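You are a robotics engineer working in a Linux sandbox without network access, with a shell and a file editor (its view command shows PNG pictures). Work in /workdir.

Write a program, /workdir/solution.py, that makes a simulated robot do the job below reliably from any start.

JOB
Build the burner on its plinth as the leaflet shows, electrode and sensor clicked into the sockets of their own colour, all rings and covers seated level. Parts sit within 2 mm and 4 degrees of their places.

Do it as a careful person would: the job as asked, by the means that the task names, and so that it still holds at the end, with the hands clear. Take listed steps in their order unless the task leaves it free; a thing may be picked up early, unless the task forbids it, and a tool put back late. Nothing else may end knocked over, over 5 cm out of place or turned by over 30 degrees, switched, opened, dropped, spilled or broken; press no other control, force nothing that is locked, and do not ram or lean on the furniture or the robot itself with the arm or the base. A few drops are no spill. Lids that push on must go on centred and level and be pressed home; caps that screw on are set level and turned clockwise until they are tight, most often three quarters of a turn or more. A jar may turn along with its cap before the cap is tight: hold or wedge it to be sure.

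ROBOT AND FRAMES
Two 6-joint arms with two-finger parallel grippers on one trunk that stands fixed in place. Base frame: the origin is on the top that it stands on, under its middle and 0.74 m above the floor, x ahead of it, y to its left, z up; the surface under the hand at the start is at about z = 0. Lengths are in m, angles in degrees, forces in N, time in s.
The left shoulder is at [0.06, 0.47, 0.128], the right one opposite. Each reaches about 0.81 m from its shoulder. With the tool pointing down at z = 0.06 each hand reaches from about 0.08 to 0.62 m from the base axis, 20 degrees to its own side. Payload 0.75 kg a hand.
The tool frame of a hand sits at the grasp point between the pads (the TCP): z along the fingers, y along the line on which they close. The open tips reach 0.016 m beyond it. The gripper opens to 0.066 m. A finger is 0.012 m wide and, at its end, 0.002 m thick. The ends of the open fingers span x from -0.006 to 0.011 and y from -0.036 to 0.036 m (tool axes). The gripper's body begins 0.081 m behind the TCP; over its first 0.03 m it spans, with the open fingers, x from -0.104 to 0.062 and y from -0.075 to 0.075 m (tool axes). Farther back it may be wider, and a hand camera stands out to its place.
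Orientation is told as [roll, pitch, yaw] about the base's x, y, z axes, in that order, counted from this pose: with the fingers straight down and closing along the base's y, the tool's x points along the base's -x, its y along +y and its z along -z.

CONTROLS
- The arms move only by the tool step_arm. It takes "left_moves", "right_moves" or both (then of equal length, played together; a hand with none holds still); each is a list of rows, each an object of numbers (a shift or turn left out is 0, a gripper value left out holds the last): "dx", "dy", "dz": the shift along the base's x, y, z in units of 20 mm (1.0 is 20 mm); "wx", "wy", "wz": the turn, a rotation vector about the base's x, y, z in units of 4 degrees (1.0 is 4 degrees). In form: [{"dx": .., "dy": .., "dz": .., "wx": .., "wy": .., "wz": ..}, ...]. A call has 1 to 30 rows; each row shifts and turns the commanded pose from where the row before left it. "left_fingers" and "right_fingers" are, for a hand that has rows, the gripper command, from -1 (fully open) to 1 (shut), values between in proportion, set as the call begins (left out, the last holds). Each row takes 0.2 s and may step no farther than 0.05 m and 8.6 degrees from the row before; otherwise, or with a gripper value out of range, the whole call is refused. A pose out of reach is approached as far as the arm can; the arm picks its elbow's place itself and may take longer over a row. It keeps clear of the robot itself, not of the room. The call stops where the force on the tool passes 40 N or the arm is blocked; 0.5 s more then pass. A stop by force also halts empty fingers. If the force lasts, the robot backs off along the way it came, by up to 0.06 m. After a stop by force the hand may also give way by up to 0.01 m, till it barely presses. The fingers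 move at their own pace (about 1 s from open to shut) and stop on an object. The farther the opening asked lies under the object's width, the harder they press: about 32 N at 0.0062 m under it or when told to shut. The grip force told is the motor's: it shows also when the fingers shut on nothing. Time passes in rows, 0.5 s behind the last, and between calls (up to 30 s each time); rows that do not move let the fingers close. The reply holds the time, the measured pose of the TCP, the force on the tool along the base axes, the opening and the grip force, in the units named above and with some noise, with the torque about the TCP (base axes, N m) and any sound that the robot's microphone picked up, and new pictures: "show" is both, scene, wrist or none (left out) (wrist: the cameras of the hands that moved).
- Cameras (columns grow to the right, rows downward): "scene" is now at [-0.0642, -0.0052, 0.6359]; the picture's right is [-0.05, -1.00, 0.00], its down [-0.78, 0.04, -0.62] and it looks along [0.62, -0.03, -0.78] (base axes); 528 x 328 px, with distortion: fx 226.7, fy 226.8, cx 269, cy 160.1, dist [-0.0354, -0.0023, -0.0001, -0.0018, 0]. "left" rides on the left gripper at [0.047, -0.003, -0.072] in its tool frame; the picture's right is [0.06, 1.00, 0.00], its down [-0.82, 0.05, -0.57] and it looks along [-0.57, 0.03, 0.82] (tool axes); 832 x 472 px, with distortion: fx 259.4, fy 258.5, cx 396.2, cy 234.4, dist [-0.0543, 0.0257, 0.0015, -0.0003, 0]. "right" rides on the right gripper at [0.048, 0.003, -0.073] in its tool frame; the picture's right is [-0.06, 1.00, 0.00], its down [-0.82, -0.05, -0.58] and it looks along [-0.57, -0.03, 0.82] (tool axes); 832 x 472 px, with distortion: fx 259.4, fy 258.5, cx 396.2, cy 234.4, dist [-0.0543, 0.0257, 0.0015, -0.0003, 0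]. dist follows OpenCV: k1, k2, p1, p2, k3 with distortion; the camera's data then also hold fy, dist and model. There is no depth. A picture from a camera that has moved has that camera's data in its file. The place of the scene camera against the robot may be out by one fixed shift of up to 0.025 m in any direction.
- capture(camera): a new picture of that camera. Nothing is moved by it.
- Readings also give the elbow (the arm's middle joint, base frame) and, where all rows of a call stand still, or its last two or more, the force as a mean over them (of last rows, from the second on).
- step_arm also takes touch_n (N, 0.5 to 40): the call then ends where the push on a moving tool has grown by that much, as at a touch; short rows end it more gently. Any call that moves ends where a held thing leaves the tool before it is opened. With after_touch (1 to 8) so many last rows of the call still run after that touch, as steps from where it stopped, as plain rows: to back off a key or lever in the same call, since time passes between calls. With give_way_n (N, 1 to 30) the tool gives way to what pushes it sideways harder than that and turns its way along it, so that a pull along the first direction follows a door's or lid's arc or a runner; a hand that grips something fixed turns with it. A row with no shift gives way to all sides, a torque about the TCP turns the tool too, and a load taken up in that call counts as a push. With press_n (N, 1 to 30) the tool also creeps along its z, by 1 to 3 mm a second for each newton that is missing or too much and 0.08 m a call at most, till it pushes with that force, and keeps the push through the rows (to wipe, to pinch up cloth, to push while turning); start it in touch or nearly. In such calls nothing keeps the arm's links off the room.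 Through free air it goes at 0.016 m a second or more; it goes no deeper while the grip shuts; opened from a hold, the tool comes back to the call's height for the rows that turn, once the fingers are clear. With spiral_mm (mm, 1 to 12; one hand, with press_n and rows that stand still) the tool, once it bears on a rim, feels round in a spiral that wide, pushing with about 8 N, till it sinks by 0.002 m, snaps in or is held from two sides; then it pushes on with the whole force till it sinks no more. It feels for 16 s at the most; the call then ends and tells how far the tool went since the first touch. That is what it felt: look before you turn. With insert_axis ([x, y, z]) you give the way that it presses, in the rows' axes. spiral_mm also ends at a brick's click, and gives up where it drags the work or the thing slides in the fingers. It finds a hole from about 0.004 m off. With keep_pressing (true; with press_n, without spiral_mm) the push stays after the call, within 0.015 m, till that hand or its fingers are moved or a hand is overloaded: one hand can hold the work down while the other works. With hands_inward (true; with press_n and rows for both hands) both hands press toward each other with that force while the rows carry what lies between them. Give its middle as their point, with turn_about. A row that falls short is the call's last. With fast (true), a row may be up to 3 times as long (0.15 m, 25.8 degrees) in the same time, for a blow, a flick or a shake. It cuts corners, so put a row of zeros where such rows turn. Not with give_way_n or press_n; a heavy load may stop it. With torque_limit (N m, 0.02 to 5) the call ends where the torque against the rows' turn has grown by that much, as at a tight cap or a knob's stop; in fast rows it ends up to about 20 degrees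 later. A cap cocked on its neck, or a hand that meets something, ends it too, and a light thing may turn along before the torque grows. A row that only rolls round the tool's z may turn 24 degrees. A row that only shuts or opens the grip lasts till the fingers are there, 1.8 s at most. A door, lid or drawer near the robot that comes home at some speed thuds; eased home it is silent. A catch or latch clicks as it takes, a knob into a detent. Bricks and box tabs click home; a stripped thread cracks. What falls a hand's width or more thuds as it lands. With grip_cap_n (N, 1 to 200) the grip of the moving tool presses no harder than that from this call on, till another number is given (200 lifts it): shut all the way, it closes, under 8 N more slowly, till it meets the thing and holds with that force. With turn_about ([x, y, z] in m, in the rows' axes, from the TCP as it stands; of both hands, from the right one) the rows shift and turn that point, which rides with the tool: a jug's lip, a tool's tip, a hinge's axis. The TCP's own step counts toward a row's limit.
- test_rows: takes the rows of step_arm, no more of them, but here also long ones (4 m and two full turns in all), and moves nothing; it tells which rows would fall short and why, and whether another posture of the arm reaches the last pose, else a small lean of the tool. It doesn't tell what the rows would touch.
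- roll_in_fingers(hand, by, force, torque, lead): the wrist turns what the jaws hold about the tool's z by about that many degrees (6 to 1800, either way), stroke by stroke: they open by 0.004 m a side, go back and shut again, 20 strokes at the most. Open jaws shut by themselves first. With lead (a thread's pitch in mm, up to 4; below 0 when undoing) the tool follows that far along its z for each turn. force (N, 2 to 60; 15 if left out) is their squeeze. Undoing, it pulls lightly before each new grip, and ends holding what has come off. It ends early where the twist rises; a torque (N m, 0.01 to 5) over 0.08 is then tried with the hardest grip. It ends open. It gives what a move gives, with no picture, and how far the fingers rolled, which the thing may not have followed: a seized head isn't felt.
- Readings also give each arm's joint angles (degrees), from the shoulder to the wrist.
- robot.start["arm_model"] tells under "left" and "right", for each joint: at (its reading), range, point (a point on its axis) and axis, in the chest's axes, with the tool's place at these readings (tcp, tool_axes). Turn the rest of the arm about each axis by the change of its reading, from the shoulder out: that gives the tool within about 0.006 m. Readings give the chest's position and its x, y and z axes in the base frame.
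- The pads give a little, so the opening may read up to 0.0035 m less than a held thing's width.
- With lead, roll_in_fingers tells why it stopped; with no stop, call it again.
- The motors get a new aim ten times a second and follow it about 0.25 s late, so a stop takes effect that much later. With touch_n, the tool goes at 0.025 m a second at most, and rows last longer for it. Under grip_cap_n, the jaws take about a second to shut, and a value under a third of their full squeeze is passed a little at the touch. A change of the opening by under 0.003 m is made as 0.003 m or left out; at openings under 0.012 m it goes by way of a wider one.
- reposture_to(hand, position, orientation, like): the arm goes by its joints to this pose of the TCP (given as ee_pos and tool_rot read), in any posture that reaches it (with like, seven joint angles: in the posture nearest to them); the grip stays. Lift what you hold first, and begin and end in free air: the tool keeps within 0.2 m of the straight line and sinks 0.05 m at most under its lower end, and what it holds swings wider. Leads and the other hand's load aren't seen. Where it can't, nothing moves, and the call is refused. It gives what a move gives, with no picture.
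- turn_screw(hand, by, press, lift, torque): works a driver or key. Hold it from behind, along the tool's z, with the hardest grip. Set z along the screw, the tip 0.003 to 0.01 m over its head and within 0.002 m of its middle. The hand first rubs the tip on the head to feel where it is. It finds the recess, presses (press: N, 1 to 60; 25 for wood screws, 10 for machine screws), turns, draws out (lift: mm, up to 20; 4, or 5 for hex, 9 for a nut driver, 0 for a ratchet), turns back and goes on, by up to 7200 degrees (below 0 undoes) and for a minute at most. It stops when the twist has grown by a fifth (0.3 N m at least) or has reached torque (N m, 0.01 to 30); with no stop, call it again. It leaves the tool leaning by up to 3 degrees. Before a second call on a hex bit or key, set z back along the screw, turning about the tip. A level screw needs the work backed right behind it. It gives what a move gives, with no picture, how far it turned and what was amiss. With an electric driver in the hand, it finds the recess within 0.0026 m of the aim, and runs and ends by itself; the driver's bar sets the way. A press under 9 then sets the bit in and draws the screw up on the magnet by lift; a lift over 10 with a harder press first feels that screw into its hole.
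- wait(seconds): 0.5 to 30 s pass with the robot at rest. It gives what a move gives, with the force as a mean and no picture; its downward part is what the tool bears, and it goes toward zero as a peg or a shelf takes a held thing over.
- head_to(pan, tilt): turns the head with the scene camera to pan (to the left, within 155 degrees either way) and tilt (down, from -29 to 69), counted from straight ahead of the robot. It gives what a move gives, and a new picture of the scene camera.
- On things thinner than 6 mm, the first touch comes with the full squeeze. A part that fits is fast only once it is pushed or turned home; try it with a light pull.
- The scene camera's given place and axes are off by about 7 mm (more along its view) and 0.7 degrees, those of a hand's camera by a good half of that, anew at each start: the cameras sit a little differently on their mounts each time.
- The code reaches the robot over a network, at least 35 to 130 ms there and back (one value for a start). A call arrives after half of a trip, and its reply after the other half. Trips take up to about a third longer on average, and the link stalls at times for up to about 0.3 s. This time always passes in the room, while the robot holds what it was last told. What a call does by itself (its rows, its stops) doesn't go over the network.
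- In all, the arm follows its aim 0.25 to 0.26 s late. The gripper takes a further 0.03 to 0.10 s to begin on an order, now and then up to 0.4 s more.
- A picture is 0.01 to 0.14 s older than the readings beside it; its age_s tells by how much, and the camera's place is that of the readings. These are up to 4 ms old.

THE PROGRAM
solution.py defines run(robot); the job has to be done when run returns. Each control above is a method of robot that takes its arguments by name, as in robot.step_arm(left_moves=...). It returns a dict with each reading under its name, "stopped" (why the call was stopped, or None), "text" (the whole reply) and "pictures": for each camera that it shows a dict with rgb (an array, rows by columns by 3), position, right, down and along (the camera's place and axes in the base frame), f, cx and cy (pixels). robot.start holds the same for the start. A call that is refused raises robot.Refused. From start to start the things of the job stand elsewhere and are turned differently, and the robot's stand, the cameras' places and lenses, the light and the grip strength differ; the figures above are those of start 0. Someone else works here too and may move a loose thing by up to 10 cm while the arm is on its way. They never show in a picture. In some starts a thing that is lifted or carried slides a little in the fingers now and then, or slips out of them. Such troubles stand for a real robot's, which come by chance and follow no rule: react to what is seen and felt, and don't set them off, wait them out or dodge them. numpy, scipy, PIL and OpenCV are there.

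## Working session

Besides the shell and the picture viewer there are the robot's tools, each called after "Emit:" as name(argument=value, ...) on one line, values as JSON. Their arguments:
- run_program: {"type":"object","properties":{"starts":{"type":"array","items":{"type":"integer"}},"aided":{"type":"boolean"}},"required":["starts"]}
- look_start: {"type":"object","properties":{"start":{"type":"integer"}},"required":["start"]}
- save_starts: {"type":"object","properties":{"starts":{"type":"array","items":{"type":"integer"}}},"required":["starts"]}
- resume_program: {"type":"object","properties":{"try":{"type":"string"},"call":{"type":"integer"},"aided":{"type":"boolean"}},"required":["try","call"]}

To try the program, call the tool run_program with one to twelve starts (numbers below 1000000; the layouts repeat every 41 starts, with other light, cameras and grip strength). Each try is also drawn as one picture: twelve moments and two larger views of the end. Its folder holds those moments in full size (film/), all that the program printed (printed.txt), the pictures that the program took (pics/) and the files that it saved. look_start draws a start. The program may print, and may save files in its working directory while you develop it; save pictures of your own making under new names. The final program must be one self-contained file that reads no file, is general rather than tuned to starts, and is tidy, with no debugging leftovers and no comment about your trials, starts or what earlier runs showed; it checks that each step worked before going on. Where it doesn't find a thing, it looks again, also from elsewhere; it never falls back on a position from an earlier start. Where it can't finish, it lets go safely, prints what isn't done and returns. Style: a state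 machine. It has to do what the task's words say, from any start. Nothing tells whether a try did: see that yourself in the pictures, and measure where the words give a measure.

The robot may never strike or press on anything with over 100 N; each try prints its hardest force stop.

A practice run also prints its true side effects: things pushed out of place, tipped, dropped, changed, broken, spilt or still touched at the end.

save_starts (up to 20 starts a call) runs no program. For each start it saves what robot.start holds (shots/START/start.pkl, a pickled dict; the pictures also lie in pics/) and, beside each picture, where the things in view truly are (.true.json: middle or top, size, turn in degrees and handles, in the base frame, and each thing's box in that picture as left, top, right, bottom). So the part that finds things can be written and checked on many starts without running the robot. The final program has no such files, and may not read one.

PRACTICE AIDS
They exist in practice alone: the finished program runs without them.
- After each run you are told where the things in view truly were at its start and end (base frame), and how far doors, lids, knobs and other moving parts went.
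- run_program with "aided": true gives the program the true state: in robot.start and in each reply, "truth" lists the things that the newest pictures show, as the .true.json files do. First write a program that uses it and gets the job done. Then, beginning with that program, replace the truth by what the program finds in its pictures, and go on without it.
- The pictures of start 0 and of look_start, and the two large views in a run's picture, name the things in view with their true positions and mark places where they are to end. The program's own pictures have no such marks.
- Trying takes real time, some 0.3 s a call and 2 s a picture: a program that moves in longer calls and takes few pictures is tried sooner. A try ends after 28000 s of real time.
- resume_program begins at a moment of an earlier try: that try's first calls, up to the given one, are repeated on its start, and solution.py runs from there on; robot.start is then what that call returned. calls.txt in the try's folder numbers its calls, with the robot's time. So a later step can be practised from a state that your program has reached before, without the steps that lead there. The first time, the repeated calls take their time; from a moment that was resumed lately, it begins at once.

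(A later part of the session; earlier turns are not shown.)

```bash
cd /workdir && cat src/f_bench.py src/g_part.py
```

```text
# ---------------------------------------------------------------- finding the plinth and truing the arms on it

def find_square(views, shape, doubt):
    """The best fit of a shape with the plinth's outline anywhere on the table, up to quarter turns."""
    frames = Chart(3 * MM).spots(PLINTH_AFAR, [level_pose(0, 0, 0, yaw * DEG) for yaw in range(0, 90, 3)], views, 3)
    return max((fit(shape, frame, views, [0.01, 0.01, doubt, 100 * doubt * DEG, 100 * doubt * DEG, 3 * DEG]) for frame in frames),
               key=lambda sighting: sighting.match)


class Bench:
    """Both arms, trued on the plinth, and the plinth's frame."""

    # Stations from which a hand looks at the plinth: distance, spin, lean outward and lean sideways.
    FAR_STATIONS = ((0.17, 20, 12, 0), (0.12, 80, 5, 0))
    NEAR_STATIONS = ((0.08, 90, 0, 18), (0.08, 10, 30, 0), (0.07, -80, 0, 0), (0.08, -20, 8, -18))

    def __init__(self, robot):
        self.robot, self.ear = robot, Ear()
        self.arms = [Arm(robot, side, self.ear) for side in ('left', 'right')]
        self.plinth = None
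        self.views, self.bearings = [], {}

    def park(self, arm):
        """Lift the hand and take it to its own side, out of the way."""
        goal = hand_pose((0.24, 0.42 * arm.sign, 0.24), 0.0)
        if np.linalg.norm(gap(goal, arm.tool())[:3]) < 0.05:
            return
        if arm.tool()[2, 3] < 0.12:
            arm.rise(0.135 - arm.tool()[2, 3])
        for _ in range(3):
            if arm.tool()[2, 3] > 0.11 and arm.allows(goal):
                break
            arm.glide(shifted(arm.tool(), 0.04 * UP + 0.03 * arm.outward(arm.tool())), in_touch=True)
        arm.swing(goal)

    def make_way(self, arm):
        self.park(next(other for other in self.arms if other is not arm))

    def station(self, arm, target, distance, spin, lean, side_lean=0):
        """A pose in easy reach whose fingers point at the target, or as near to it as the arm gets."""
        heading = arm.heading(target)
        outward = np.array([np.cos(heading), np.sin(heading), 0])
        axes = (turn(UP * heading) @ turn([side_lean * DEG, -lean * DEG, 0])
                @ turn(UP * spin * DEG * arm.sign) @ FINGERS_DOWN)
        goals = [pose(target - distance * axes[:, 2] + outward * way * MM, axes)
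                 for way in sorted(range(-200, 150, 10), key=abs)]
        return goals[int(np.argmax(arm.solve(goals)[1] > 6 * DEG))]

    def calibrate(self):
        """True both arms on the plinth, which has to stay where it is meanwhile."""
        self.views, self.bearings = [], {}
        for arm in self.arms:
            arm.set_errors(np.zeros(18))
        self.plinth = before = self.spot_plinth()
        for arm in self.arms:
            self.true_arm(arm)
        if np.linalg.norm(gap(self.spot_plinth(), before)[:2]) > 6 * MM:
            raise Trouble('the plinth was moved')
        self.views = list(self.bearings)
        self.turn_to_sockets()
        trace_keep(self)

    def spot_plinth(self):
        """The plinth's rough pose as the scene camera sees it, turning the head if need be."""
        for arm in self.arms:
            self.park(arm)
        for pan in (0, 20, -20):
            view = View(self.robot.head_to(pan=pan, tilt=54)['pictures']['scene'])
            seen = find_square([view], PLINTH_AFAR, 0.01)
            trace('scene', round(seen.match, 2), seen.frame[:3, 3], yaw_of(seen.frame) / DEG)
            if seen.match > 0.3:
                return level_pose(*seen.frame[:2, 3], 0, yaw_of(seen.frame))
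        raise Trouble('the plinth was not found')

    def true_arm(self, arm):
        """Look at the plinth from several sides to learn where this hand and its camera really are."""
        self.make_way(arm)
        for stations, doubt in ((self.FAR_STATIONS, 0.06), (self.NEAR_STATIONS, 0.025)):
            for station in stations:
                goal = self.station(arm, carry(self.plinth, (0, 0, 0.045)), *station)
                if arm.allows(goal):
                    arm.swing(goal)
                    self.views.append(arm.look())
            own = [view for view in self.views if view.arm is arm]
            self.find_mount(arm, own)
            for view in own:
                if view not in self.bearings:
                    self.take_bearing(view, doubt)
            misfit = self.adjust()
        if misfit > 1 * MM or sum(view in self.bearings for view in own) < 4:
            raise Trouble(f'the {arm.side} arm could not be trued on the plinth')

    def find_mount(self, arm, views):
        """The fingers show in every picture of a hand; where they do tells how its camera is mounted."""
        for view in views:
            view.frame = arm.nominal_mount
            view.mask([])
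        shape = finger_shape(views[0].opening)
        seen = best_fit(shape, around(np.eye(4), grid(14 * MM, 1.4 * MM, 18 * MM, 2 * MM)), views, [0.01] * 3 + [0.3 * DEG] * 3)
        arm.mount = inverse(seen.frame) @ arm.nominal_mount
        trace('mount', arm.side, round(seen.match, 2), fmt(gap(seen.frame, np.eye(4))))
        for view in views:
            arm.place(view)

    def take_bearing(self, view, doubt):
        """Measure the plinth's pose in one picture, searching that far round where it is expected."""
        frame, spread = self.plinth, [0.01] * 3 + [4 * DEG] * 3
        if doubt:
            shifts = grid(doubt, doubt / 16, 0.45 * doubt, 0.11 * doubt)
            frame = best_fit(PLINTH_PLAIN, around(frame, shifts), [view], spread, 4, WIDE).frame
        jolts = around(frame, grid(0, 1, 3 * MM, 1.5 * MM), grid(3 * DEG, 0.75 * DEG, 1.5 * DEG, 0.75 * DEG), 45 * MM)
        seen = best_fit(PLINTH_PLAIN, jolts, [view], spread, 3)
        trace('bearing', view.arm.side, round(seen.match, 2), seen.count, fmt(gap(seen.frame, self.plinth)))
        self.bearings.pop(view, None)
        if seen.match > 0.3 and seen.count > 150:
            scatter = np.linalg.inv(seen.certainty + 1e-3 * np.eye(6)) + np.diag([0.1 * MM] * 3 + [0.03 * DEG] * 3) ** 2
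            self.bearings[view] = (view.frame, seen.frame, np.linalg.inv(np.linalg.cholesky(scatter)))

    def adjust(self):
        """Fit the arms' errors and the plinth's pose to all bearings; tells the typical misfit that is left."""
        doubts = np.r_[np.array([0.8, 0.6, 0.8, 2.3, 2.3, 2.3]) * DEG, [0.5 * MM] * 3, [0.3 * DEG] * 3,
                       6 * MM, 6 * MM, 1.5 * MM, 0.3 * DEG, 0.3 * DEG, 0.1 * DEG]
        start = self.plinth

        def misfits(values):
            for arm, errors in zip(self.arms, values[3:].reshape(2, 18) * doubts):
                arm.set_errors(errors)
            self.plinth = nudged(start, np.array([values[0], values[1], 0, 0, 0, 5 * values[2]]) * 0.01)
            return [gap(camera @ inverse(view.arm.tool(view.joints) @ view.arm.mount) @ self.plinth, seen)
                    for view, (camera, seen, _) in self.bearings.items()]

        def residuals(values):
            weighted = [weight @ misfit for misfit, (_, _, weight) in zip(misfits(values), self.bearings.values())]
            return np.concatenate(weighted + [values[:3] / 4, values[3:]])

        first = np.concatenate([np.zeros(3)] + [arm.errors / doubts for arm in self.arms])
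        left = misfits(least_squares(residuals, first, loss='soft_l1', f_scale=2, ftol=1e-4).x)
        for view in self.views:
            view.arm.place(view)
        trace('adjust', self.plinth[:2, 3], round(yaw_of(self.plinth) / DEG, 2), *[f'{np.round(a.offsets / DEG, 2)} {fmt(a.errors[6:12])} {fmt(a.errors[12:])}' for a in self.arms], *['\n      ' + fmt(m) for m in left])
        return np.median([np.linalg.norm(misfit[:3]) for misfit in left]) if left else np.inf

    def turn_to_sockets(self):
        """Of the plinth's four quarter turns, take the one at which its sockets lie where the model has them."""
        quarters = [self.plinth @ level_pose(0, 0, 0, quarter * np.pi / 2) for quarter in range(4)]
        self.plinth = max(quarters, key=lambda frame: fit(PLINTH_KEYS, frame, self.views, [1e-4] * 6, (1.5,)).match)
        trace('quarter', yaw_of(self.plinth) / DEG, [round(fit(PLINTH_KEYS, frame, self.views, [1e-4] * 6, (1.5,)).match, 2) for frame in quarters])

    def survey(self, arm, sideways=0.0):
        """Pictures from high up that cover this arm's half of the table."""
        self.make_way(arm)
        views = []
        for x, y, lean in ((0.22, 0.15, -10), (0.2, 0.3, -5), (0.33, 0.3, 0), (0.36, 0.3, 15)):
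            goal = hand_pose((x, (y + sideways) * arm.sign, 0.26), 0.0, -lean * DEG)
            if arm.allows(goal):
                arm.swing(goal)
                views.append(arm.look())
        return views

    def look_round(self, arm, place):
        """Two close pictures of a place, from different sides."""
        self.make_way(arm)
        views = []
        for station in ((0, 8, 18), (0, 8, -18), (0, -12, 10), (0, 25, 0), (60, 0, 0), (-60, 0, 0)):
            goal = self.station(arm, place, 0.085, *station)
            if len(views) < 2 and arm.allows(goal):
                arm.swing(goal, **arm.fingers(WIDEST))
                views.append(arm.look())
        if not views:
            raise Trouble('no camera gets near it')
        return views


# ---------------------------------------------------------------- the parts

class Part:
    """A part of the burner: its looks, how it is gripped, where it goes, and where it was last seen.

    heights: of its foot on the plinth when it is home, where it has to be best centred, and when it is clear (mm).
    walls, hold: the radii of the two faces that are gripped, and the height at which they are (mm).
    lean: the lean of the fingers that lets the hand's camera see it best (degrees).
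    light, warm: the ranges of its brightness against the picture's, and of its red over its blue.
    tilts: how it may rest (degrees off upright).
    """

    def __init__(self, name, shape, heights, walls, hold, lean, light, warm, tilts):
        self.name, self.shape, self.light, self.warm, self.tilts = name, shape, light, warm, tilts
        self.loose = shape not in (*PINS, TUBE, HEAD)
        self.round_shape = HEAD_ROUND if shape is HEAD else shape
        self.seat, self.entry, self.clear = UP * heights[0] * MM, heights[1] * MM, heights[2] * MM
        self.grip_point, self.width = np.array([0, np.mean(walls), hold]) * MM, np.ptp(walls) * MM
        self.by_wall, self.lean = min(walls) > 0, lean * DEG
        self.frame, self.not_at = None, collections.deque(maxlen=3)
        self.carried = self.maybe_on_seat = self.placed = False

    def middle(self, frame=None):
        return carry(self.frame if frame is None else frame, UP * self.shape.height / 2)

    def lies(self):
        return tilt_of(self.frame) > 45 * DEG

    def least_match(self):
        """The match from which a sighting counts; pins and what lies on its side show few clear edges."""
        return 0.2 if self.shape in PINS or self.lies() else 0.25

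    def seats(self, spins):
        """Its poses on the plinth when it is set down; a lying tube is first stood up on one of the plinth's corners."""
        return np.vstack([spun(pose(place), spins) for place in (STANDS if self.shape is TUBE and self.lies() else [self.seat])])

    def backed_off(self, tool):
        """The pose of a tool that grips it, drawn back till the fingers are clear."""
        return tool @ pose(-UP * (self.shape.height - self.grip_point[2] + 14 * MM))

    def is_down(self, offset, slack=0.0):
        """Whether it is low and level enough at that offset from its seat."""
        rise, rocking = offset[2], np.hypot(*offset[3:5]) * self.shape.radius
        return rise < 1.7 * MM + slack and rocking < 2.5 * MM + slack

    def missed_at(self, place):
        return any(np.linalg.norm((place - other)[:2]) < 0.015 for other in self.not_at)

    def resting(self, tilt):
        """The frames, one for each way that it may be tipped so far, in which it rests on the table's origin."""
        frames = []
        for way in np.arange(0, 360, 360 if tilt == 0 else 45 if tilt < 60 else 15) * DEG:
            axes = turn(np.array([np.cos(way), np.sin(way), 0]) * tilt * DEG)
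            frames.append(pose((*-axes[:2, 2] * self.shape.height / 2, -(self.shape.points @ axes[2]).min()), axes))
        return frames

    def examine(self, place, floors, views, width=6 * MM):
        """The pose, however it rests, that fits best with its middle near that place."""
        views = [view for view in views if view.shows(view.pixels(place))] or views
        shifts = np.vstack([grid(width, 1.5 * MM) + (place[0], place[1], floor) for floor in floors])
        guesses = []
        for tilt in self.tilts:
            for frame in self.resting(tilt):
                frames = around(frame, shifts)
                scores = edge_scores(self.round_shape, frames, views, 80)
                guesses.append((scores.max(), frames[scores.argmax()]))
        guesses.sort(key=lambda guess: -guess[0])
        frame = max((self.settle(self.round_shape, frame, views, 5 * DEG) for _, frame in guesses[:3]),
                    key=lambda sighting: sighting.match).frame
        if self.shape is HEAD:
            turns = around(frame, turns=np.outer(np.arange(0, 360, 2) * DEG, frame[:3, 2]))
            frame = best_fit(HEAD_KEYS, turns, views, [1e-4] * 5 + [2 * DEG]).frame
        return self.confirm(frame, views, [MM] * 3 + [DEG] * 3, FINE)

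    @staticmethod
    def settle(shape, guess, views, tilt):
        """The best fit within a few millimetres of a guess whose tilt is that doubtful."""
        jolts = around(guess, grid(2.4 * MM, 0.8 * MM, 3 * MM, 1.5 * MM))
        return best_fit(shape, jolts, views, [2 * MM] * 3 + [tilt] * 3, 2, CLOSE[1:])

    def follow(self, views):
        """The best fit near where it was measured; on its side it shows its height poorly, and is left at that."""
        if self.lies():
            spread = [2 * MM, 2 * MM, 0.02 * MM, 0.02 * DEG, 0.02 * DEG, DEG]
            return best_fit(self.shape, around(self.frame, grid(6 * MM, 0.75 * MM)), views, spread, 5)
        return fit(self.shape, self.settle(self.shape, self.frame, views, DEG).frame, views, [MM] * 3 + [DEG] * 3, FINE)

    def refine(self, guess, views):
        return self.confirm(self.settle(self.shape, guess, views, DEG).frame, views, [MM] * 3 + [DEG] * 3, FINE)

    def confirm(self, guess, views, spread, reaches=CLOSE):
        """Fit it from a guess; the match is marked down as far as the edges are chance ones or the colour is not the part's."""
        seen = fit(self.shape, guess, views, spread, reaches)
        tint = tint_of(self.round_shape, seen.frame, views)
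        misses = [max(low - value, value - high, 0) for value, (low, high) in zip(tint, (self.light, self.warm))]
        trace_tint(seen, tint)
        seen.match *= np.clip(purity(self.shape, seen.frame, views) / 0.55, 0, 1) ** 2
        seen.match *= np.exp(-(misses[0] / 0.16) ** 2 - (misses[1] / 0.1) ** 2)
        return seen


def tint_of(shape, frame, views):
    """The brightness and the warmth of the colour that the pictures have on a shape."""
    colours = np.vstack([view.colours(shape, frame) / view.brightness for view in views])
    red, green, blue = np.median(colours, 0) if len(colours) else np.zeros(3)
    return (red + green + blue) / 3, (red - blue) / (red + blue + 1e-6)


def burner_parts():
    """The parts in the leaflet's order."""
    white, copper = ((0.55, 3), (0.05, 0.35)), ((0.3, 1.15), (0.39, 1))
    steel, mirror = ((0.55, 3), (0.03, 0.47)), ((0.5, 3), (0.03, 0.62))
    brass, black = ((0.33, 3), (0.33, 1)), ((0, 0.56), (0.03, 0.33))
    return [Part('spark electrode', ELECTRODE, (32.4, 40.5, 42.5), (-5.1, 5.1), 22, 15, *white, (0, 90)),
            Part('flame sensor', SENSOR, (32.4, 40.5, 42.5), (-5.1, 5.1), 22, 15, *copper, (0, 90)),
            Part('mixing tube', TUBE, (32.7, 42.5, 45), (-13.5, 13.5), 23, 20, *mirror, (0, 90)),
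            Part('spoked head', HEAD, (39, 61, 69), (43.3, 60), 13, 10, *steel, (0, 8)),
            Part('brass ring', BRASS_RING, (55, 58, 61), (48.2, 60), 12.5, 10, *brass, (0, 10)),
            Part('black ring', BLACK_RING, (63, 65, 69), (42.75, 62.5), 9, 10, *black, (0, 10)),
            Part('brass crown', CROWN, (55.2, 64, 68.3), (-22, 22), 12, 15, *brass, (0, 12, 22, 32)),
            Part('black cover', COVER, (67.6, 70, 74.2), (-24.5, 24.5), 9, 15, *black, (0, 12, 22, 32))]
```

```bash
cd /workdir && cat src/h_table.py src/i_plan.py
```

```text
# ---------------------------------------------------------------- what lies where

class Table:
    """The boards, the pins' holder, the loose parts and the burner as far as it is built."""

    def __init__(self, bench):
        self.bench, self.parts = bench, burner_parts()
        self.chart = Chart(1.5 * MM)
        self.boards, self.holder, self.stages = [], None, []

    def assign_sockets(self):
        """The copper sensor goes to the warmer of the two sockets, the white electrode to the other."""
        warmths = [tint_of(Shape([socket]), self.bench.plinth, self.bench.views)[1] for socket in PLINTH_SOCKETS]
        trace('sockets', np.round(warmths, 2))
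        for part, index in zip(self.parts, np.argsort(warmths)):
            part.seat[:2] = np.array(SOCKETS[index]) * MM
        self.stages = [PLINTH]
        for part in self.parts:
            self.stages.append(self.stages[-1].joined(part.shape, part.seat / MM))

    def next_part(self):
        return next((part for part in self.parts if not part.placed), None)

    def set_pins(self):
        """The pins that stand in their sockets."""
        return [part for part in self.parts if part.shape in PINS and part.placed]

    def burner(self):
        """The shape of the plinth with all that is on it."""
        return self.stages[sum(part.placed for part in self.parts)]

    def core(self):
        """The same without the rings and covers, which have some play."""
        return self.stages[sum(part.placed for part in self.parts[:4])]

    def travel_height(self):
        """The height at which a part's foot passes over everything."""
        return max(self.burner().height, 0.058) + 0.025

    def cluttered(self, views):
        """The pictures with the holder and the burner as things that hide loose parts."""
        return [view.behind((HOLDER_TOP, self.holder), (self.burner(), self.bench.plinth)) for view in views]

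    def find_plinth(self, views):
        """Find the plinth anew; of its quarter turns, the one nearest to what it had is taken."""
        bench = self.bench
        frame = find_square(views, PLINTH_AFAR, MM).frame
        quarters = np.round(wrap(yaw_of(bench.plinth) - yaw_of(frame)) / (np.pi / 2))
        frame = level_pose(*frame[:2, 3], 0, yaw_of(frame) + quarters * np.pi / 2)
        seen = fit(self.burner(), frame, views, [3 * MM, 3 * MM, MM, 0.3 * DEG, 0.3 * DEG, 2 * DEG])
        trace('find plinth', round(seen.match, 2), fmt(gap(seen.frame, bench.plinth)))
        if seen.match < 0.2:
            raise Trouble('the plinth was not found')
        bench.plinth = level_pose(*seen.frame[:2, 3], 0, yaw_of(seen.frame))

    def find_fixtures(self, views):
        """Find the green boards and the pins' holder."""
        green, cover = 0, 0
        for view in views:
            image, shown = self.chart.laid(view, 12 * MM)
            green = green + shown * (image[..., 1] - image[..., 0]) / (image[..., 1] + image[..., 0] + 1)
            cover = cover + shown
        green = cv2.morphologyEx(np.uint8(green > 0.015 * cover), cv2.MORPH_OPEN, np.ones((5, 5)))
        self.boards = [cv2.convexHull(contour) for contour in cv2.findContours(green, cv2.RETR_EXTERNAL, cv2.CHAIN_APPROX_SIMPLE)[0]
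                       if cv2.contourArea(contour) * self.chart.step ** 2 > 0.01]
        if not self.parts[1].placed:
            self.find_holder(views)

    def find_holder(self, views):
        filled = HOLDER.joined(ELECTRODE, HOLDER_PLACES[0]).joined(SENSOR, HOLDER_PLACES[1])
        frames = self.chart.spots(HOLDER, [level_pose(0, 0, 0, yaw * DEG) for yaw in range(0, 180, 6)], views, 8)
        frames += [] if self.holder is None else [self.holder]
        seen = max((fit(filled, frame, views, [5 * MM, 5 * MM, MM, 0.2 * DEG, 0.2 * DEG, 3 * DEG]) for frame in frames),
                   key=lambda sighting: sighting.match)
        self.holder = seen.frame
        trace('fixtures', len(self.boards), round(seen.match, 2), seen.frame[:3, 3])

    def relief(self, without=None, loose=True):
        """For each cell of the chart the height of what stands there."""
        heights = np.zeros(self.chart.places.shape[:2], np.float32)
        for board in self.boards:
            cv2.fillConvexPoly(heights, board, 12 * MM)
            cv2.polylines(heights, [board], True, 12 * MM, 5)
        for shape, frame in ((HOLDER, self.holder), (PLINTH_BLOCK, self.bench.plinth)):
            cells = np.int32(self.chart.cells(carry(frame, shape.points))[::-1]).T
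            cv2.fillConvexPoly(heights, cv2.convexHull(cells), shape.height)
        things = [(self.burner(), self.bench.plinth)]
        things += [(part.shape, part.frame) for part in self.parts
                   if loose and not part.placed and part.frame is not None and part is not without]
        for shape, frame in things:
            points = carry(frame, np.vstack([shape.skin, shape.points]))
            np.maximum.at(heights, self.chart.cells(points), points[:, 2])
        return heights

    def over(self, frame, half_x, half_y):
        """The cells of the chart that lie in a rectangle about the frame."""
        local = (self.chart.places - frame[:2, 3]) @ frame[:2, :2]
        return (np.abs(local) < (half_x, half_y)).all(2)

    def within(self, place, radius):
        return np.linalg.norm(self.chart.places - place[:2], axis=2) < radius

    def floors(self, part, place):
        """The heights on which the part may rest with its middle near that place."""
        heights = self.relief(loose=False)[self.within(place, max(part.shape.radius, 0.015))]
        return np.linspace(heights.min(), heights.max(), 1 + int(np.ceil(np.ptp(heights) / (6.1 * MM))))

    def free_for(self, part):
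        """The cells in reach where the part was not looked for in vain, and nothing else is known to be."""
        free = (self.chart.places[..., 0] < 0.53) & ~self.over(self.holder, 0.055, 0.018)
        for arm in self.bench.arms:
            free &= ~self.within(arm.pivots[0], 0.13)
        for other in self.parts:
            if other is not part and not other.placed and other.frame is not None:
                free &= ~self.within(other.middle(), max(other.shape.radius, 0.01))
        for place in part.not_at:
            free &= ~self.within(place, 0.015)
        return free

    def sightings(self, part, views):
        """Batches of the part's likeliest poses, each with the odds of that kind of place."""
        if part.maybe_on_seat:
            yield 1, [part.refine(self.bench.plinth @ pose(part.seat), [view.behind((self.burner(), self.bench.plinth)) for view in views])]
        if part.shape in PINS:
            frames = [self.holder @ pose(np.array(place) * MM) for place in HOLDER_PLACES]
            yield 1 if part.carried else 3, [part.confirm(frame, views, [MM, MM, MM / 4] + [DEG] * 3) for frame in frames
                                             if not part.missed_at(part.middle(frame))]
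        free, plinth = self.free_for(part), self.over(self.bench.plinth, 0.1, 0.1)
        for floors, region, odds in (((0, 12), free & ~plinth, 1), ((32, 45, 60), free & plinth, 1 if part.carried else 0.7)):
            for share, places in self.likely_places(part, views, floors, region):
                yield odds * share, [part.examine(place, self.floors(part, place), views) for place in places]

    def likely_places(self, part, views, floors, region):
        """Batches of places in the region, each with its odds: by the upright outline, by colour, by the lying outline."""
        def by_outline(tilt):
            frames = [shifted(frame, UP * floor * MM) for floor in floors for frame in part.resting(tilt)[:12]]
            keep = 3 if part.shape.radius > 0.05 else 6
            return [part.middle(frame) for frame in self.chart.spots(part.round_shape, frames, views, keep, region)]

        yield 1, by_outline(0)
        if 90 in part.tilts:
            yield 1, self.chart.blobs(part.shape, floors[0] * MM, views, 4, region)
            yield 0.8, by_outline(90)

    def search(self, part, views):
        """Look for a part all over these pictures; it is left with the best pose found, or with none."""
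        part.frame, best = None, 0.12
        for odds, batch in self.sightings(part, self.cluttered(views)):
            for seen in batch:
                trace_search(part, seen)
                if seen.match * odds > best:
                    part.frame, best = seen.frame, seen.match * odds
            if best > 0.36:
                break
        trace('search', part.name, round(best, 2), None if part.frame is None else (part.middle(), round(tilt_of(part.frame) / DEG)))

    def search_all(self, views):
        """Look for all loose parts, the large ones first."""
        loose = [part for part in self.parts if not part.placed]
        for part in loose:
            part.frame = None
        for part in sorted(loose, key=lambda part: -part.shape.radius):
            self.search(part, views)


# ---------------------------------------------------------------- choosing how to grip and how to set down

PAD = np.array([3.0, 0, 11.0]) * MM
SPARES = np.array([7, 4.5, 3]) * MM


class Room:
    """Rates poses of a hand by how easily the arm reaches them and how much room there is round it."""

    GAPS = ((1, 12.0), (2, 3.0), (3, 1.0), (5, 0.3))

    def __init__(self, table, without=None):
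        self.chart, self.travel_height = table.chart, table.travel_height()
        relief = table.relief(without)
        self.reliefs = [cv2.dilate(relief, cv2.getStructuringElement(cv2.MORPH_ELLIPSE, (2 * cells + 1,) * 2))
                        for cells, _ in self.GAPS]

    def crowding(self, tools, opening):
        fingers, body = (points @ tools[:, :3, :3].transpose(0, 2, 1) + tools[:, None, :3, 3] for points in hand_points(opening))
        cells, costs = self.chart.cells(fingers), 0
        for relief, (_, weight) in zip(self.reliefs, self.GAPS):
            depths = (relief[cells] - fingers[..., 2] + 1.5 * MM).clip(0, 4 * MM) / (4 * MM)
            costs = costs + weight * (depths.max(1) + 4 * depths.mean(1))
        low = (self.reliefs[-1][self.chart.cells(body)] - body[..., 2]).max(1) + 0.015
        far = (body[..., 0] - 0.72 * body[..., 2]).max(1) - 0.46
        return costs + (low.clip(0) / 0.005) ** 2 + (far.clip(0) / 0.03) ** 2

    def openings(self, tools, width):
        """For each pose the best opening round a thing that wide, and its cost."""
        openings = np.minimum(width + 2 * SPARES, WIDEST)
        costs = np.array([self.crowding(tools, opening) + index for index, opening in enumerate(openings)])
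        return openings[costs.argmin(0)], costs.min(0)

    def strain(self, arm, tools):
        joints, margins = arm.solve(tools)
        above = tools.copy()
        above[:, 2, 3] = self.travel_height + 0.035
        margins = np.minimum(margins, arm.solve(above, joints)[1])
        costs = (12 * DEG / margins.clip(DEG)) ** 2 + (joints[:, 3] / (35 * DEG)) ** 2 + (joints[:, 5] / (110 * DEG)) ** 2
        wrists = (tools[:, :2, 3] - 0.2 * tools[:, :2, 2])[:, None]
        forearms = wrists + np.linspace(0, 0.5, 6)[:, None] * (arm.pivots[0, :2] - wrists)
        by_trunk = (0.2 - np.linalg.norm(forearms, axis=2).min(1)).clip(0)
        return np.where(margins > 2 * DEG, costs + (by_trunk / 0.015) ** 2, np.inf)


def grips_on(part):
    """Ways to hold the part, as poses of the tool in its frame, each with a cost; the fingers close along its y."""
    leans = np.arange(-60, 61, 5) if part.lies() else np.arange(-30, 31, 6)
    for flip in (0, np.pi) if part.by_wall else (0,):
        for lean in leans * DEG:
            for back in (0, 3.5 * MM) if part.lies() else (0,):
                grip = hand_pose(part.grip_point, flip, -lean) @ pose(-PAD - UP * back)
                yield grip, ((lean - part.lean) / (18 * DEG)) ** 2 + back / (2 * MM)


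def plan_grasps(table, part):
    """Ways (arm, tool pose in the part's frame, opening) to take the part so that it can be set down, best first."""
    spins = np.arange(0, 360, 7.5) * DEG
    before, after = Room(table), Room(table, part)
    seats = table.bench.plinth @ part.seats(spins)
    plans = []
    for grip, cost in grips_on(part):
        picks, places = spun(part.frame, spins) @ grip, seats @ grip
        openings, crowding = before.openings(picks, part.width)
        setting = after.openings(places, part.width)[1]
        for arm in table.bench.arms:
            placing = setting + after.strain(arm, places)
            costs = cost + crowding + before.strain(arm, picks) + (placing if part.shape is HEAD else placing.min())
            plans += [(costs[i], arm, level_pose(0, 0, 0, spins[i]) @ grip, openings[i]) for i in np.argsort(costs)[:13:4]]
    return ranked(plans)


def plan_presses(table, part):
    """Ways (arm, tool pose in the part's frame, opening) to take a pin by its tip, best first."""
    room, opening = Room(table, part), 18 * MM
    leans, spins = np.array(list(itertools.product(range(0, 31, 6), range(0, 360, 15)))).T * DEG
    tools = np.array([hand_pose(carry(part.frame, PIN_TIP), spin, -lean) @ pose(-PAD) for lean, spin in zip(leans, spins)])
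    costs = room.crowding(tools, opening) + (leans / (7 * DEG)) ** 2
    return ranked([(cost, arm, inverse(part.frame) @ tool, opening)
                   for arm in table.bench.arms for cost, tool in zip(costs + room.strain(arm, tools), tools)])


def ranked(plans):
    plans = sorted((plan for plan in plans if np.isfinite(plan[0])), key=lambda plan: plan[0])
    trace('plans', [(round(float(c), 1), a.side, round(tilt_of(g @ pose(axes=FINGERS_DOWN)) / DEG), round(o / MM)) for c, a, g, o in plans[:4]])
    if not plans:
        raise Trouble('it is out of reach')
    return [plan[1:] for plan in plans]


def plan_seats(table, part, arm, held):
    """The part's poses in the plinth's frame in which the arm can set it down as it holds it, best first."""
    seats = part.seats(np.zeros(1) if part.shape is HEAD else np.arange(0, 360, 5) * DEG)
    tools, room = table.bench.plinth @ seats @ inverse(held), Room(table, part)
    costs = room.openings(tools, part.width)[1] + room.strain(arm, tools)
    trace('seats', np.round(np.sort(costs)[:3], 1))
    return [seats[i] for i in np.argsort(costs) if np.isfinite(costs[i])]
```

```bash
cd /workdir && cat src/j_job.py; cat build.py
```

```text
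# ---------------------------------------------------------------- the job

class Hold:
    """A part in a hand: its frame in the tool's, as last measured, and as it was taken or has slid since."""

    def __init__(self, arm, part, grip):
        self.arm, self.part, self.taken_from = arm, part, part.frame
        pad = pose(PAD)
        miss = gap(inverse(arm.tool()) @ part.frame @ grip @ pad, pad)
        not_centred_by_fingers = miss * (1, 0, 1, 0, 1, 0)
        frame = nudged(pad, not_centred_by_fingers) @ inverse(grip @ pad)
        middle = carry(frame, UP * part.grip_point[2]) - PAD
        swung_into_line = turn(UP * middle[0] / middle[1]) if part.by_wall else None
        self.frame = self.gripped = pose(PAD, swung_into_line) @ pose(-PAD) @ frame

    def holds(self):
        return -4 * MM < self.arm.opening - self.part.width < 3 * MM

    def check(self):
        if not self.holds():
            raise Trouble('it is not between the fingers')

    def place(self):
        return self.arm.tool() @ self.frame

    def tool_for(self, frame):
        return frame @ inverse(self.frame)

    def slips(self):
        """The frames that it may have come to by sliding, swivelling, tipping or swinging between the fingers."""
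        closing, down = np.array([0.0, 1, 0]), -UP @ self.arm.tool()[:3, :3]
        across = np.cross(closing, down)
        tips, swings, offsets = (range(-8, 9, 2), range(-4, 5, 2), [0]) if self.part.by_wall else ([0], [0], range(-3, 4))
        turns = np.array(list(itertools.product(tips, range(-15, 16, 3), swings))) @ (across, closing, down) * DEG
        shifts = np.array(list(itertools.product(offsets, range(-8, 11)))) @ (across, down) * MM
        return around(pose(PAD), shifts, turns) @ pose(-PAD) @ self.gripped

    def measure(self, view):
        """Measure how it sits in the fingers."""
        self.check()
        views, shape = [view.seen_from(self.arm.tool(view.joints))], self.part.shape
        spread = np.array((0.6, 0.6, 0.6, 2, 2, 2) if self.part.by_wall else (0.6, 0.3, 0.6, 0.7, 2, 0.7)) * np.repeat((MM, DEG), 3)
        seen, slid = fit(shape, self.gripped, views, spread), best_fit(shape, self.slips(), views, spread, 8)
        trace('hold', round(seen.match, 2), seen.count, fmt(gap(seen.frame, self.gripped)), 'slid', round(slid.match, 2), fmt(gap(slid.frame, self.gripped)))
        if slid.match > seen.match + 0.08:
            seen, self.gripped = slid, slid.frame
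        self.frame = seen.frame
        trace_draw(views, shape, seen.frame)


class Job:
    """The state machine: each state is a method that returns the next one, or raises Trouble."""

    MOST_SETBACKS = 10
    MARGINS = (12 * MM, 0.0)

    def __init__(self, robot):
        self.robot = robot
        self.bench = Bench(robot)
        self.table = Table(self.bench)
        self.calibrated = False
        self.part = self.arm = self.hold = None
        self.plinth = self.seat = None
        self.setbacks = 0

    def run(self):
        state = self.calibrate
        while state:
            trace('==', state.__name__, self.part and self.part.name)
            try:
                state = state()
            except (Trouble, self.robot.Refused) as trouble:
                following = self.once_more(trouble, self.survey if self.calibrated else self.calibrate)
                state = {self.give_up: self.finish, self.finish: None}.get(state, following)
        missing = [part.name for part in self.table.parts if not part.placed]
        if self.bench.ear.latched < len(SOCKETS):
            missing.append('latching both pins')
        print('Not done: ' + ', '.join(missing) if missing else 'The burner is built.')

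    def once_more(self, trouble, state):
        """Count a setback, and go on with that state unless there have been too many."""
        trace('SETBACK', trouble)
        print(f'{self.part.name if self.part else "setting up"}: {trouble}')
        self.setbacks += 1
        return state if self.setbacks <= self.MOST_SETBACKS else self.give_up

    # ---- finding things

    def calibrate(self):
        self.bench.calibrate()
        self.table.assign_sockets()
        self.calibrated = True
        return self.survey

    def survey(self):
        """Find the plinth and, unless a part is in hand, all that is still loose."""
        bench, table = self.bench, self.table
        if self.hold and not self.hold.holds():
            self.hold = None
        if self.hold and bench.ear.latched > len(table.set_pins()):
            return self.release
        views = []
        for arm in sorted(bench.arms, key=lambda arm: arm is not self.arm):
            bench.park(arm)
        for arm in bench.arms:
            if not (self.hold and arm is self.arm):
                views += bench.survey(arm, 0.03 * (self.setbacks % 3 - (self.setbacks > 0)))
        table.find_plinth(views)
        if self.hold:
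            return self.bring
        table.find_fixtures(views)
        table.search_all(views)
        return self.choose

    def choose(self):
        self.plinth = self.bench.plinth
        if self.bench.ear.latched < len(self.table.set_pins()):
            return self.latch
        part = self.part = self.table.next_part()
        if part is None:
            return self.finish
        if part.frame is None:
            part.not_at.clear()
            raise Trouble('it was not found')
        self.arm = plan_grasps(self.table, part)[0][0]
        self.seat = pose(part.seat)
        on_seat = np.linalg.norm(self.offset(part.frame)[:3]) < 4 * MM
        return self.verify if on_seat else self.inspect

    def inspect(self):
        """Measure from close by how the part lies."""
        part, table = self.part, self.table
        place = part.middle()
        part.not_at.append(place)
        views = table.cluttered(self.bench.look_round(self.arm, place))
        seen = part.examine(place, table.floors(part, place), views, 9 * MM)
        trace('inspect', round(seen.match, 2), seen.tint, (part.middle(seen.frame) - place) / MM, seen.frame[:3, 3], round(tilt_of(seen.frame) / DEG, 1))
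        trace_draw(views, part.shape, seen.frame)
        part.frame = seen.frame
        if seen.match < part.least_match() - 0.005 * self.setbacks:
            raise Trouble('it is not where it was seen')
        part.not_at.pop()
        return self.grasp

    # ---- taking a part

    def pick_grasp(self, part, plans):
        """The best of the plans that the robot can get to, trying one arm before the other."""
        for arm, margin in itertools.product(sorted(self.bench.arms, key=lambda arm: arm is not plans[0][0]), self.MARGINS):
            for _, grip, opening in [plan for plan in plans if plan[0] is arm][:25]:
                self.bench.make_way(arm)
                goal = part.frame @ grip
                above = part.backed_off(goal)
                if arm.allows(shifted(above, UP * 0.04), above, goal, margin=margin):
                    self.arm = arm
                    return arm, grip, opening
        raise Trouble('it is out of reach')

    def grasp(self):
        part = self.part
        arm, grip, opening = self.pick_grasp(part, plan_grasps(self.table, part))
        above = part.backed_off(part.frame @ grip)
        arm.swing(shifted(above, UP * 0.04), **arm.fingers(opening))
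        views = [arm.look()]
        arm.glide(above, 6 * MM)
        views = self.table.cluttered(views + [arm.look()])
        seen = part.follow(views)
        last = fit(part.shape, seen.frame, views[1:], [0.3 * MM] * 3 + [0.3 * DEG] * 3, FINE)
        trace('last look', round(seen.match, 2), round(last.match, 2), np.round(tint_of(part.round_shape, seen.frame, views), 2), fmt(gap(seen.frame, part.frame)))
        trace_draw(views, part.shape, seen.frame)
        if seen.match < part.least_match() - 0.03 or last.match < 0.14:
            raise Trouble('it was moved')
        part.frame = seen.frame
        self.reach_round(part.frame @ grip, part.backed_off(part.frame @ grip), max(1.8 * MM, 0.08 * part.shape.height))
        hold = Hold(arm, part, grip)
        arm.grip(0)
        if not hold.holds():
            arm.grip(opening)
            arm.glide(above)
            hold.check()
        self.hold, part.carried = hold, True
        return self.lift

    def reach_round(self, goal, above, depth_slack=1.8 * MM):
        """Bring the open fingers down round the part; if they end too far off, draw back and aim anew."""
        arm, miss = self.arm, np.zeros(3)
        for leniency in (1, 1.25, 1.5, 1.75):
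            arm.glide(shifted(above, miss), 6 * MM)
            arm.glide(shifted(goal, miss + UP * MM), 5 * MM)
            landing = gap(goal, arm.tool())[:3]
            if landing[2] > -6 * MM:
                arm.hover(np.eye(4), goal[2, 3])
                if np.hypot(*gap(goal, arm.tool())[:2]) > 1.7 * MM:
                    arm.ease_shoulder()
                    arm.steer(goal, np.eye(4), 6 * DEG)
            error = gap(goal, arm.tool())
            trace('reach', fmt(error), 'landing', landing / MM)
            if np.hypot(*error[:2]) < 2 * MM * leniency and abs(error[2]) < depth_slack * leniency:
                return
            miss = miss + 0.6 * landing.clip(-3 * MM, 3 * MM)
        arm.glide(above, 6 * MM)
        raise Trouble('the fingers do not get round it')

    def lift(self):
        arm = self.arm
        start = arm.tool()
        arm.glide(shifted(start, UP * 0.015), 4 * MM, in_touch=True)
        self.hold.check()
        arm.glide(shifted(start, UP * (self.table.travel_height() - self.part.frame[2, 3])))
        self.hold.measure(arm.look())
        return self.bring

    # ---- setting it in its place

    def target(self, height):
        """The part's pose straight over its seat, with its foot at that height."""
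        return self.plinth @ shifted(self.seat, UP * (height - self.seat[2, 3]))

    def offset(self, frame):
        """A pose of the part against its seat, in the plinth's axes."""
        return gap(inverse(self.plinth) @ frame, self.seat)

    def measure_plinth(self, views, place):
        """Measure the plinth in these pictures, in which the part is at that place."""
        views = [view.behind((self.part.shape, place), (self.table.burner(), self.plinth)) for view in views]
        seen = best_fit(self.table.core(), around(self.plinth, grid(5 * MM, MM)), views, [3 * MM, 3 * MM, MM] + [0.5 * DEG] * 3, 2)
        trace('plinth', round(seen.match, 2), seen.count, fmt(gap(seen.frame, self.plinth)))
        trace_draw(views, self.table.core(), seen.frame, self.seat[:3, 3])
        if seen.match < 0.25:
            raise Trouble('the plinth was moved')
        self.plinth = seen.frame
        self.bench.plinth = level_pose(*seen.frame[:2, 3], 0, yaw_of(seen.frame))

    def look_at_both(self):
        view = self.arm.look()
        self.hold.measure(view.behind((self.table.burner(), self.plinth)))
        self.measure_plinth([view], self.hold.place())

    def bring(self):
        arm, part, hold = self.arm, self.part, self.hold
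        self.bench.make_way(arm)
        self.plinth = self.bench.plinth
        for margin, self.seat in itertools.product(self.MARGINS, plan_seats(self.table, part, arm, hold.frame)[:60:3]):
            above = hold.tool_for(self.target(self.table.travel_height()))
            if arm.allows(above, hold.tool_for(self.target(part.seat[2])), margin=margin):
                arm.swing(above)
                part.maybe_on_seat = True
                self.look_at_both()
                return self.align
        raise Trouble('its place is out of reach')

    def steer(self, height):
        self.arm.steer(self.target(height), self.hold.frame, (1.2 if self.part.shape is HEAD else 6) * DEG)

    def align(self):
        """Come down to just over the part's place, and centre it there."""
        arm, part, hold = self.arm, self.part, self.hold
        entering = arm.solve(hold.tool_for(self.target(part.entry)), arm.joints)[0]
        for height in (30 * MM, 17 * MM):
            arm.glide(arm.tool(arm.dipped(hold.frame, part.clear + height, entering)), 6 * MM)
        arm.hover(hold.frame, self.target(part.clear + 6 * MM)[2, 3])
        arm.ease_shoulder()
        self.look_at_both()
        for _ in range(2):
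            self.steer(part.entry)
            expected = self.offset(hold.place())
            self.look_at_both()
            if np.linalg.norm((self.offset(hold.place()) - expected)[:2]) < 0.6 * MM:
                break
        trace('aligned', fmt(self.offset(hold.place())))
        return self.insert

    def insert(self):
        """Lower the part onto its seat, stirring it where it hangs on the way."""
        arm, part, hold = self.arm, self.part, self.hold
        if part.shape is HEAD:
            arm.slide(self.target(part.entry), hold.frame, self.target(part.seat[2])[2, 3])
            trace('dipped', fmt(self.offset(hold.place())), arm.force)
        gave_way = True
        for _ in range(4):
            arm.sink(hold.frame, self.target(part.seat[2] - 3 * MM)[2, 3])
            trace('sunk', fmt(self.offset(hold.place())))
            self.look_at_both()
            trace('in', fmt(self.offset(hold.place())))
            if part.is_down(self.offset(hold.place()), 0.8 * MM):
                return self.centre
            if not gave_way:
                break
            gave_way = arm.stir()
        return self.withdraw

    def centre(self):
        """Centre a ring or a cover within its play."""
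        offset = self.offset(self.hold.place())
        if self.part.loose and np.hypot(*offset[:2]) > 0.8 * MM:
            self.arm.ease_shoulder()
            self.steer(self.part.seat[2] + offset[2])
        return self.release

    def withdraw(self):
        """The part did not go home: lift it off for another try."""
        arm = self.arm
        arm.relax()
        arm.glide(shifted(arm.tool(), UP * (self.part.clear + 0.02 - self.hold.place()[2, 3])), 4 * MM, in_touch=True)
        self.look_at_both()
        return self.once_more('it does not go home', self.align)

    def let_go(self):
        arm = self.arm
        arm.relax()
        trace('relaxed', fmt(self.offset(self.hold.place())), arm.force)
        arm.grip(Room(self.table, self.part).openings(arm.tool()[None], self.part.width)[0][0])
        trace('let go', fmt(self.offset(self.hold.place())), arm.force)
        self.hold = None
        arm.rise(8 * MM)
        arm.glide(self.part.backed_off(arm.tool()), 6 * MM)

    def release(self):
        self.let_go()
        return self.verify

    def verify(self):
        """Measure where the part has come to sit; if that is not good enough, it is taken again."""
        part, seat = self.part, self.plinth @ self.seat
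        views = self.bench.look_round(self.arm, part.middle(seat))
        self.measure_plinth(views, seat)
        views = [view.behind((self.table.burner(), self.plinth)) for view in views]
        jolts = around(self.plinth @ self.seat, grid(3 * MM, 1.5 * MM, 3 * MM, 1.5 * MM), grid(6 * DEG, 3 * DEG))
        seen = part.confirm(best_fit(part.shape, jolts, views, [2 * MM] * 3 + [3 * DEG] * 3).frame, views, [MM] * 3 + [DEG] * 3, FINE)
        offset = self.offset(seen.frame)
        level = fit(part.shape, self.plinth @ shifted(self.seat, offset[:3]), views, [MM] * 3 + [0.2 * DEG] * 3)
        aside = np.hypot(*self.offset(level.frame)[:2])
        trace('verify', round(seen.match, 2), seen.tint, fmt(offset), 'level', round(level.match, 2), self.offset(level.frame)[:3] / MM)
        trace_draw(views, part.shape, seen.frame)
        part.frame = seen.frame
        if seen.match < part.least_match():
            part.maybe_on_seat = False
            raise Trouble('it is not on its seat')
        only_stood_up = not np.allclose(self.seat[:3, 3], part.seat)
        if only_stood_up:
            return self.grasp
        if part.shape not in PINS and not (part.is_down(offset) and aside < (1.5 + 0.1 * self.setbacks) * MM):
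            return self.once_more('it does not sit well', self.grasp)
        part.placed = True
        if part.shape not in PINS:
            self.setbacks = 0
        return self.choose

    def latch(self):
        """Press the pins in the sockets, the newest first, till all are heard to be latched."""
        pins = self.table.set_pins()
        for pin in reversed(pins):
            if self.bench.ear.latched < len(pins):
                self.click(pin)
        if self.bench.ear.latched >= len(pins):
            self.setbacks = 0
            return self.choose
        if self.part is not pins[-1]:
            raise Trouble('a pin has come unlatched')
        self.part.placed = False
        return self.once_more('it does not click', self.inspect)

    def click(self, pin):
        """Take a pin by its tip, bear on its shoulder and press till its latch is heard."""
        ear, latched = self.bench.ear, self.bench.ear.latched
        pin.frame = self.plinth @ pose(pin.seat + UP * 1.3 * MM)
        arm, grip, opening = self.pick_grasp(pin, plan_presses(self.table, pin))
        goal = pin.frame @ grip
        arm.swing(shifted(goal, UP * 0.04), **arm.fingers(opening))
        self.reach_round(goal, shifted(goal, UP * 0.02))
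        arm.ease_shoulder()
        arm.steer(goal, np.eye(4), 6 * DEG)
        arm.grip(0)
        for _ in range(12):
            if ear.latched > latched or arm.force[2] > 30:
                break
            arm.press(3.5)
            trace('pressed', fmt(gap(arm.tool(), goal)), arm.force)
        arm.relax()
        arm.grip(opening)
        arm.rise(0.02)

    # ---- ending

    def give_up(self):
        """Put a part that is still in hand back where it was taken."""
        arm, hold = self.arm, self.hold
        if hold and hold.holds():
            self.bench.park(arm)
            for height in (self.table.travel_height(), 0.04, 0.025):
                arm.swing(hold.tool_for(shifted(hold.taken_from, UP * height)))
            arm.hover(hold.frame, hold.taken_from[2, 3] + 0.015)
            arm.steer(shifted(hold.taken_from, UP * 5 * MM), hold.frame, 6 * DEG)
            arm.dip(hold.frame, hold.taken_from[2, 3] - 2 * MM)
            self.let_go()
        return self.finish

    def finish(self):
        for arm in sorted(self.bench.arms, key=lambda arm: arm is not self.arm):
            self.bench.park(arm)


def run(robot):
    Job(robot).run()
# build.py dev [extra.py] [run call] | final
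import sys,glob,re
src=''.join(open(f).read() for f in sorted(glob.glob('/workdir/src/*.py')))
if sys.argv[1]=='final':
    src=''.join(l for l in src.splitlines(True) if not l.strip().startswith('trace'))
    assert 'trace' not in src
else:
    a=sys.argv[2:]
    if a and a[0].endswith('.py'): src+='\n'+open('/workdir/resume.py').read()+open(a.pop(0)).read()
    src+='\nRESUME = %r\n'%((glob.glob(f'/workdir/runs/{a[0]}*')[0]+'/log.pkl',int(a[1])) if a else None,)
    src+=open('/workdir/harness.py').read()
compile(src,'solution.py','exec');open('/workdir/solution.py','w').write(src);print(len(src.splitlines()),'lines')
```

```bash
cd /workdir && cat hs.py; echo ------; cat dumph.py; echo ------; cat t59.py; echo -----; ls holds; cat holds/todo.txt | wc -l
```

```text
# in-hand dataset
from dv import *
import dv
PARTS={p.name:p for p in burner_parts()}
class FArm:
    def __init__(s,d): s.d=d;s.mount=d['mount'];s.opening=d['opening'];s.side=d['side']
    def tool(s,j=None): return s.d['tool']
    place=Arm.place
def holds(key,names=None):
    r,st=key.split('_');D=pickle.load(open(f'/workdir/holds/{key}.pkl','rb'));L=ld(r,st)
    P=burner_parts();stages=[PLINTH]
    for p,s in zip(P,D[0]['seats']): p.seat=s;stages.append(stages[-1].joined(p.shape,s/MM))
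    for h,g in itertools.groupby(D,key=lambda d:d['hold']):
        g=list(g);part=[p for p in P if p.name==g[0]['part']][0]
        if names and not any(n in part.name for n in names): continue
        for d in g:
            v=View(L[d['call']][2]['pictures'][d['side']]);a=FArm(d);v.arm,v.joints,v.opening,v.call=a,None,d['opening'],d['call'];a.place(v)
            d['view']=v if d['state']=='lift' else v.behind((stages[d['stage']],d['plinth0']));d['arm']=a
        yield part,g
def keys(): return sorted(os.path.basename(f)[:-4] for f in glob.glob('/workdir/holds/*_*.pkl'))
def truth(g):
    d=g[-1]
    if d['state']=='insert' and d['plinth'] is not None: return inverse(d['tool'])@d['plinth']@d['seat']
def xz(frame,T):
    """foot's error along the tool's level x direction, upward, and pitch"""
    up=T[:3,2];ax=unit(np.cross([0,1.,0],-up));e=frame[:3,3]-T[:3,3]
    return np.array([e@ax/MM,e@up/MM,np.arcsin(frame[:3,2]@ax)/DEG])
------
# dumph.py run start: replays a run's own solution and dumps what each in-hand measurement had to go on
import sys,pickle,os,lg,copy,inspect as _i
rn,st=int(sys.argv[1]),int(sys.argv[2])
src=open(f'/workdir/runs/{rn:03d}_start{st}/solution.py').read();L=lg.ld(rn,st)
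os.makedirs(f'/tmp/rp{st}',exist_ok=True);os.chdir(f'/tmp/rp{st}')
exec(compile(src,'sol','exec'));NOTES=open('notes.txt','w')
OUT=[];_m=Hold.measure;_p=Job.measure_plinth
def measure(s,view):
    d=dict(call=view.call,side=s.arm.side,part=s.part.name,hold=id(s),tool=s.arm.tool(view.joints),mount=s.arm.mount,opening=view.opening,gripped=s.gripped,before=s.frame,
      state=[f.function for f in _i.stack(0) if f.function in('lift','bring','align','insert','withdraw')][0],stage=sum(p.placed for p in JOB.table.parts),
      seats=[p.seat.copy() for p in JOB.table.parts],seat=JOB.seat,plinth0=JOB.plinth,plinth=None,force=s.arm.force)
    KEEP.append(s);_m(s,view);d['after']=s.frame;OUT.append(d)
def mp(s,views,place):
    _p(s,views,place)
    if len(views)==1 and OUT and OUT[-1]['call']==views[0].call: OUT[-1]['plinth']=s.plinth
KEEP=[];Hold.measure=measure;Job.measure_plinth=mp
JOB=Job(Recorder(None,L))
try: JOB.run()
except BaseException as e: print('ended',repr(e))
pickle.dump(OUT,open(f'/workdir/holds/{rn}_{st}.pkl','wb'));print(rn,st,len(OUT),len(LOG))
------
from hs import *
for k in keys():
    for part,g in holds(k,['spark','flame']):
        T=truth(g)
        if T is None: continue
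        print(k,part.name[:5],'start %5.1f %5.1f %5.1f |'%tuple(xz(g[0]['gripped'],T)),' '.join(d['state'][0]+'(%.1f %.1f %.0f)'%tuple(xz(d['after'],T)) for d in g[:7]))
-----
27_143.pkl
27_184.pkl
27_225.pkl
27_55.pkl
27_58.pkl
27_62.pkl
31_85.pkl
31_86.pkl
31_87.pkl
31_88.pkl
31_89.pkl
31_90.pkl
31_91.pkl
31_92.pkl
31_93.pkl
31_94.pkl
31_95.pkl
31_96.pkl
log.txt
todo.txt
34
```

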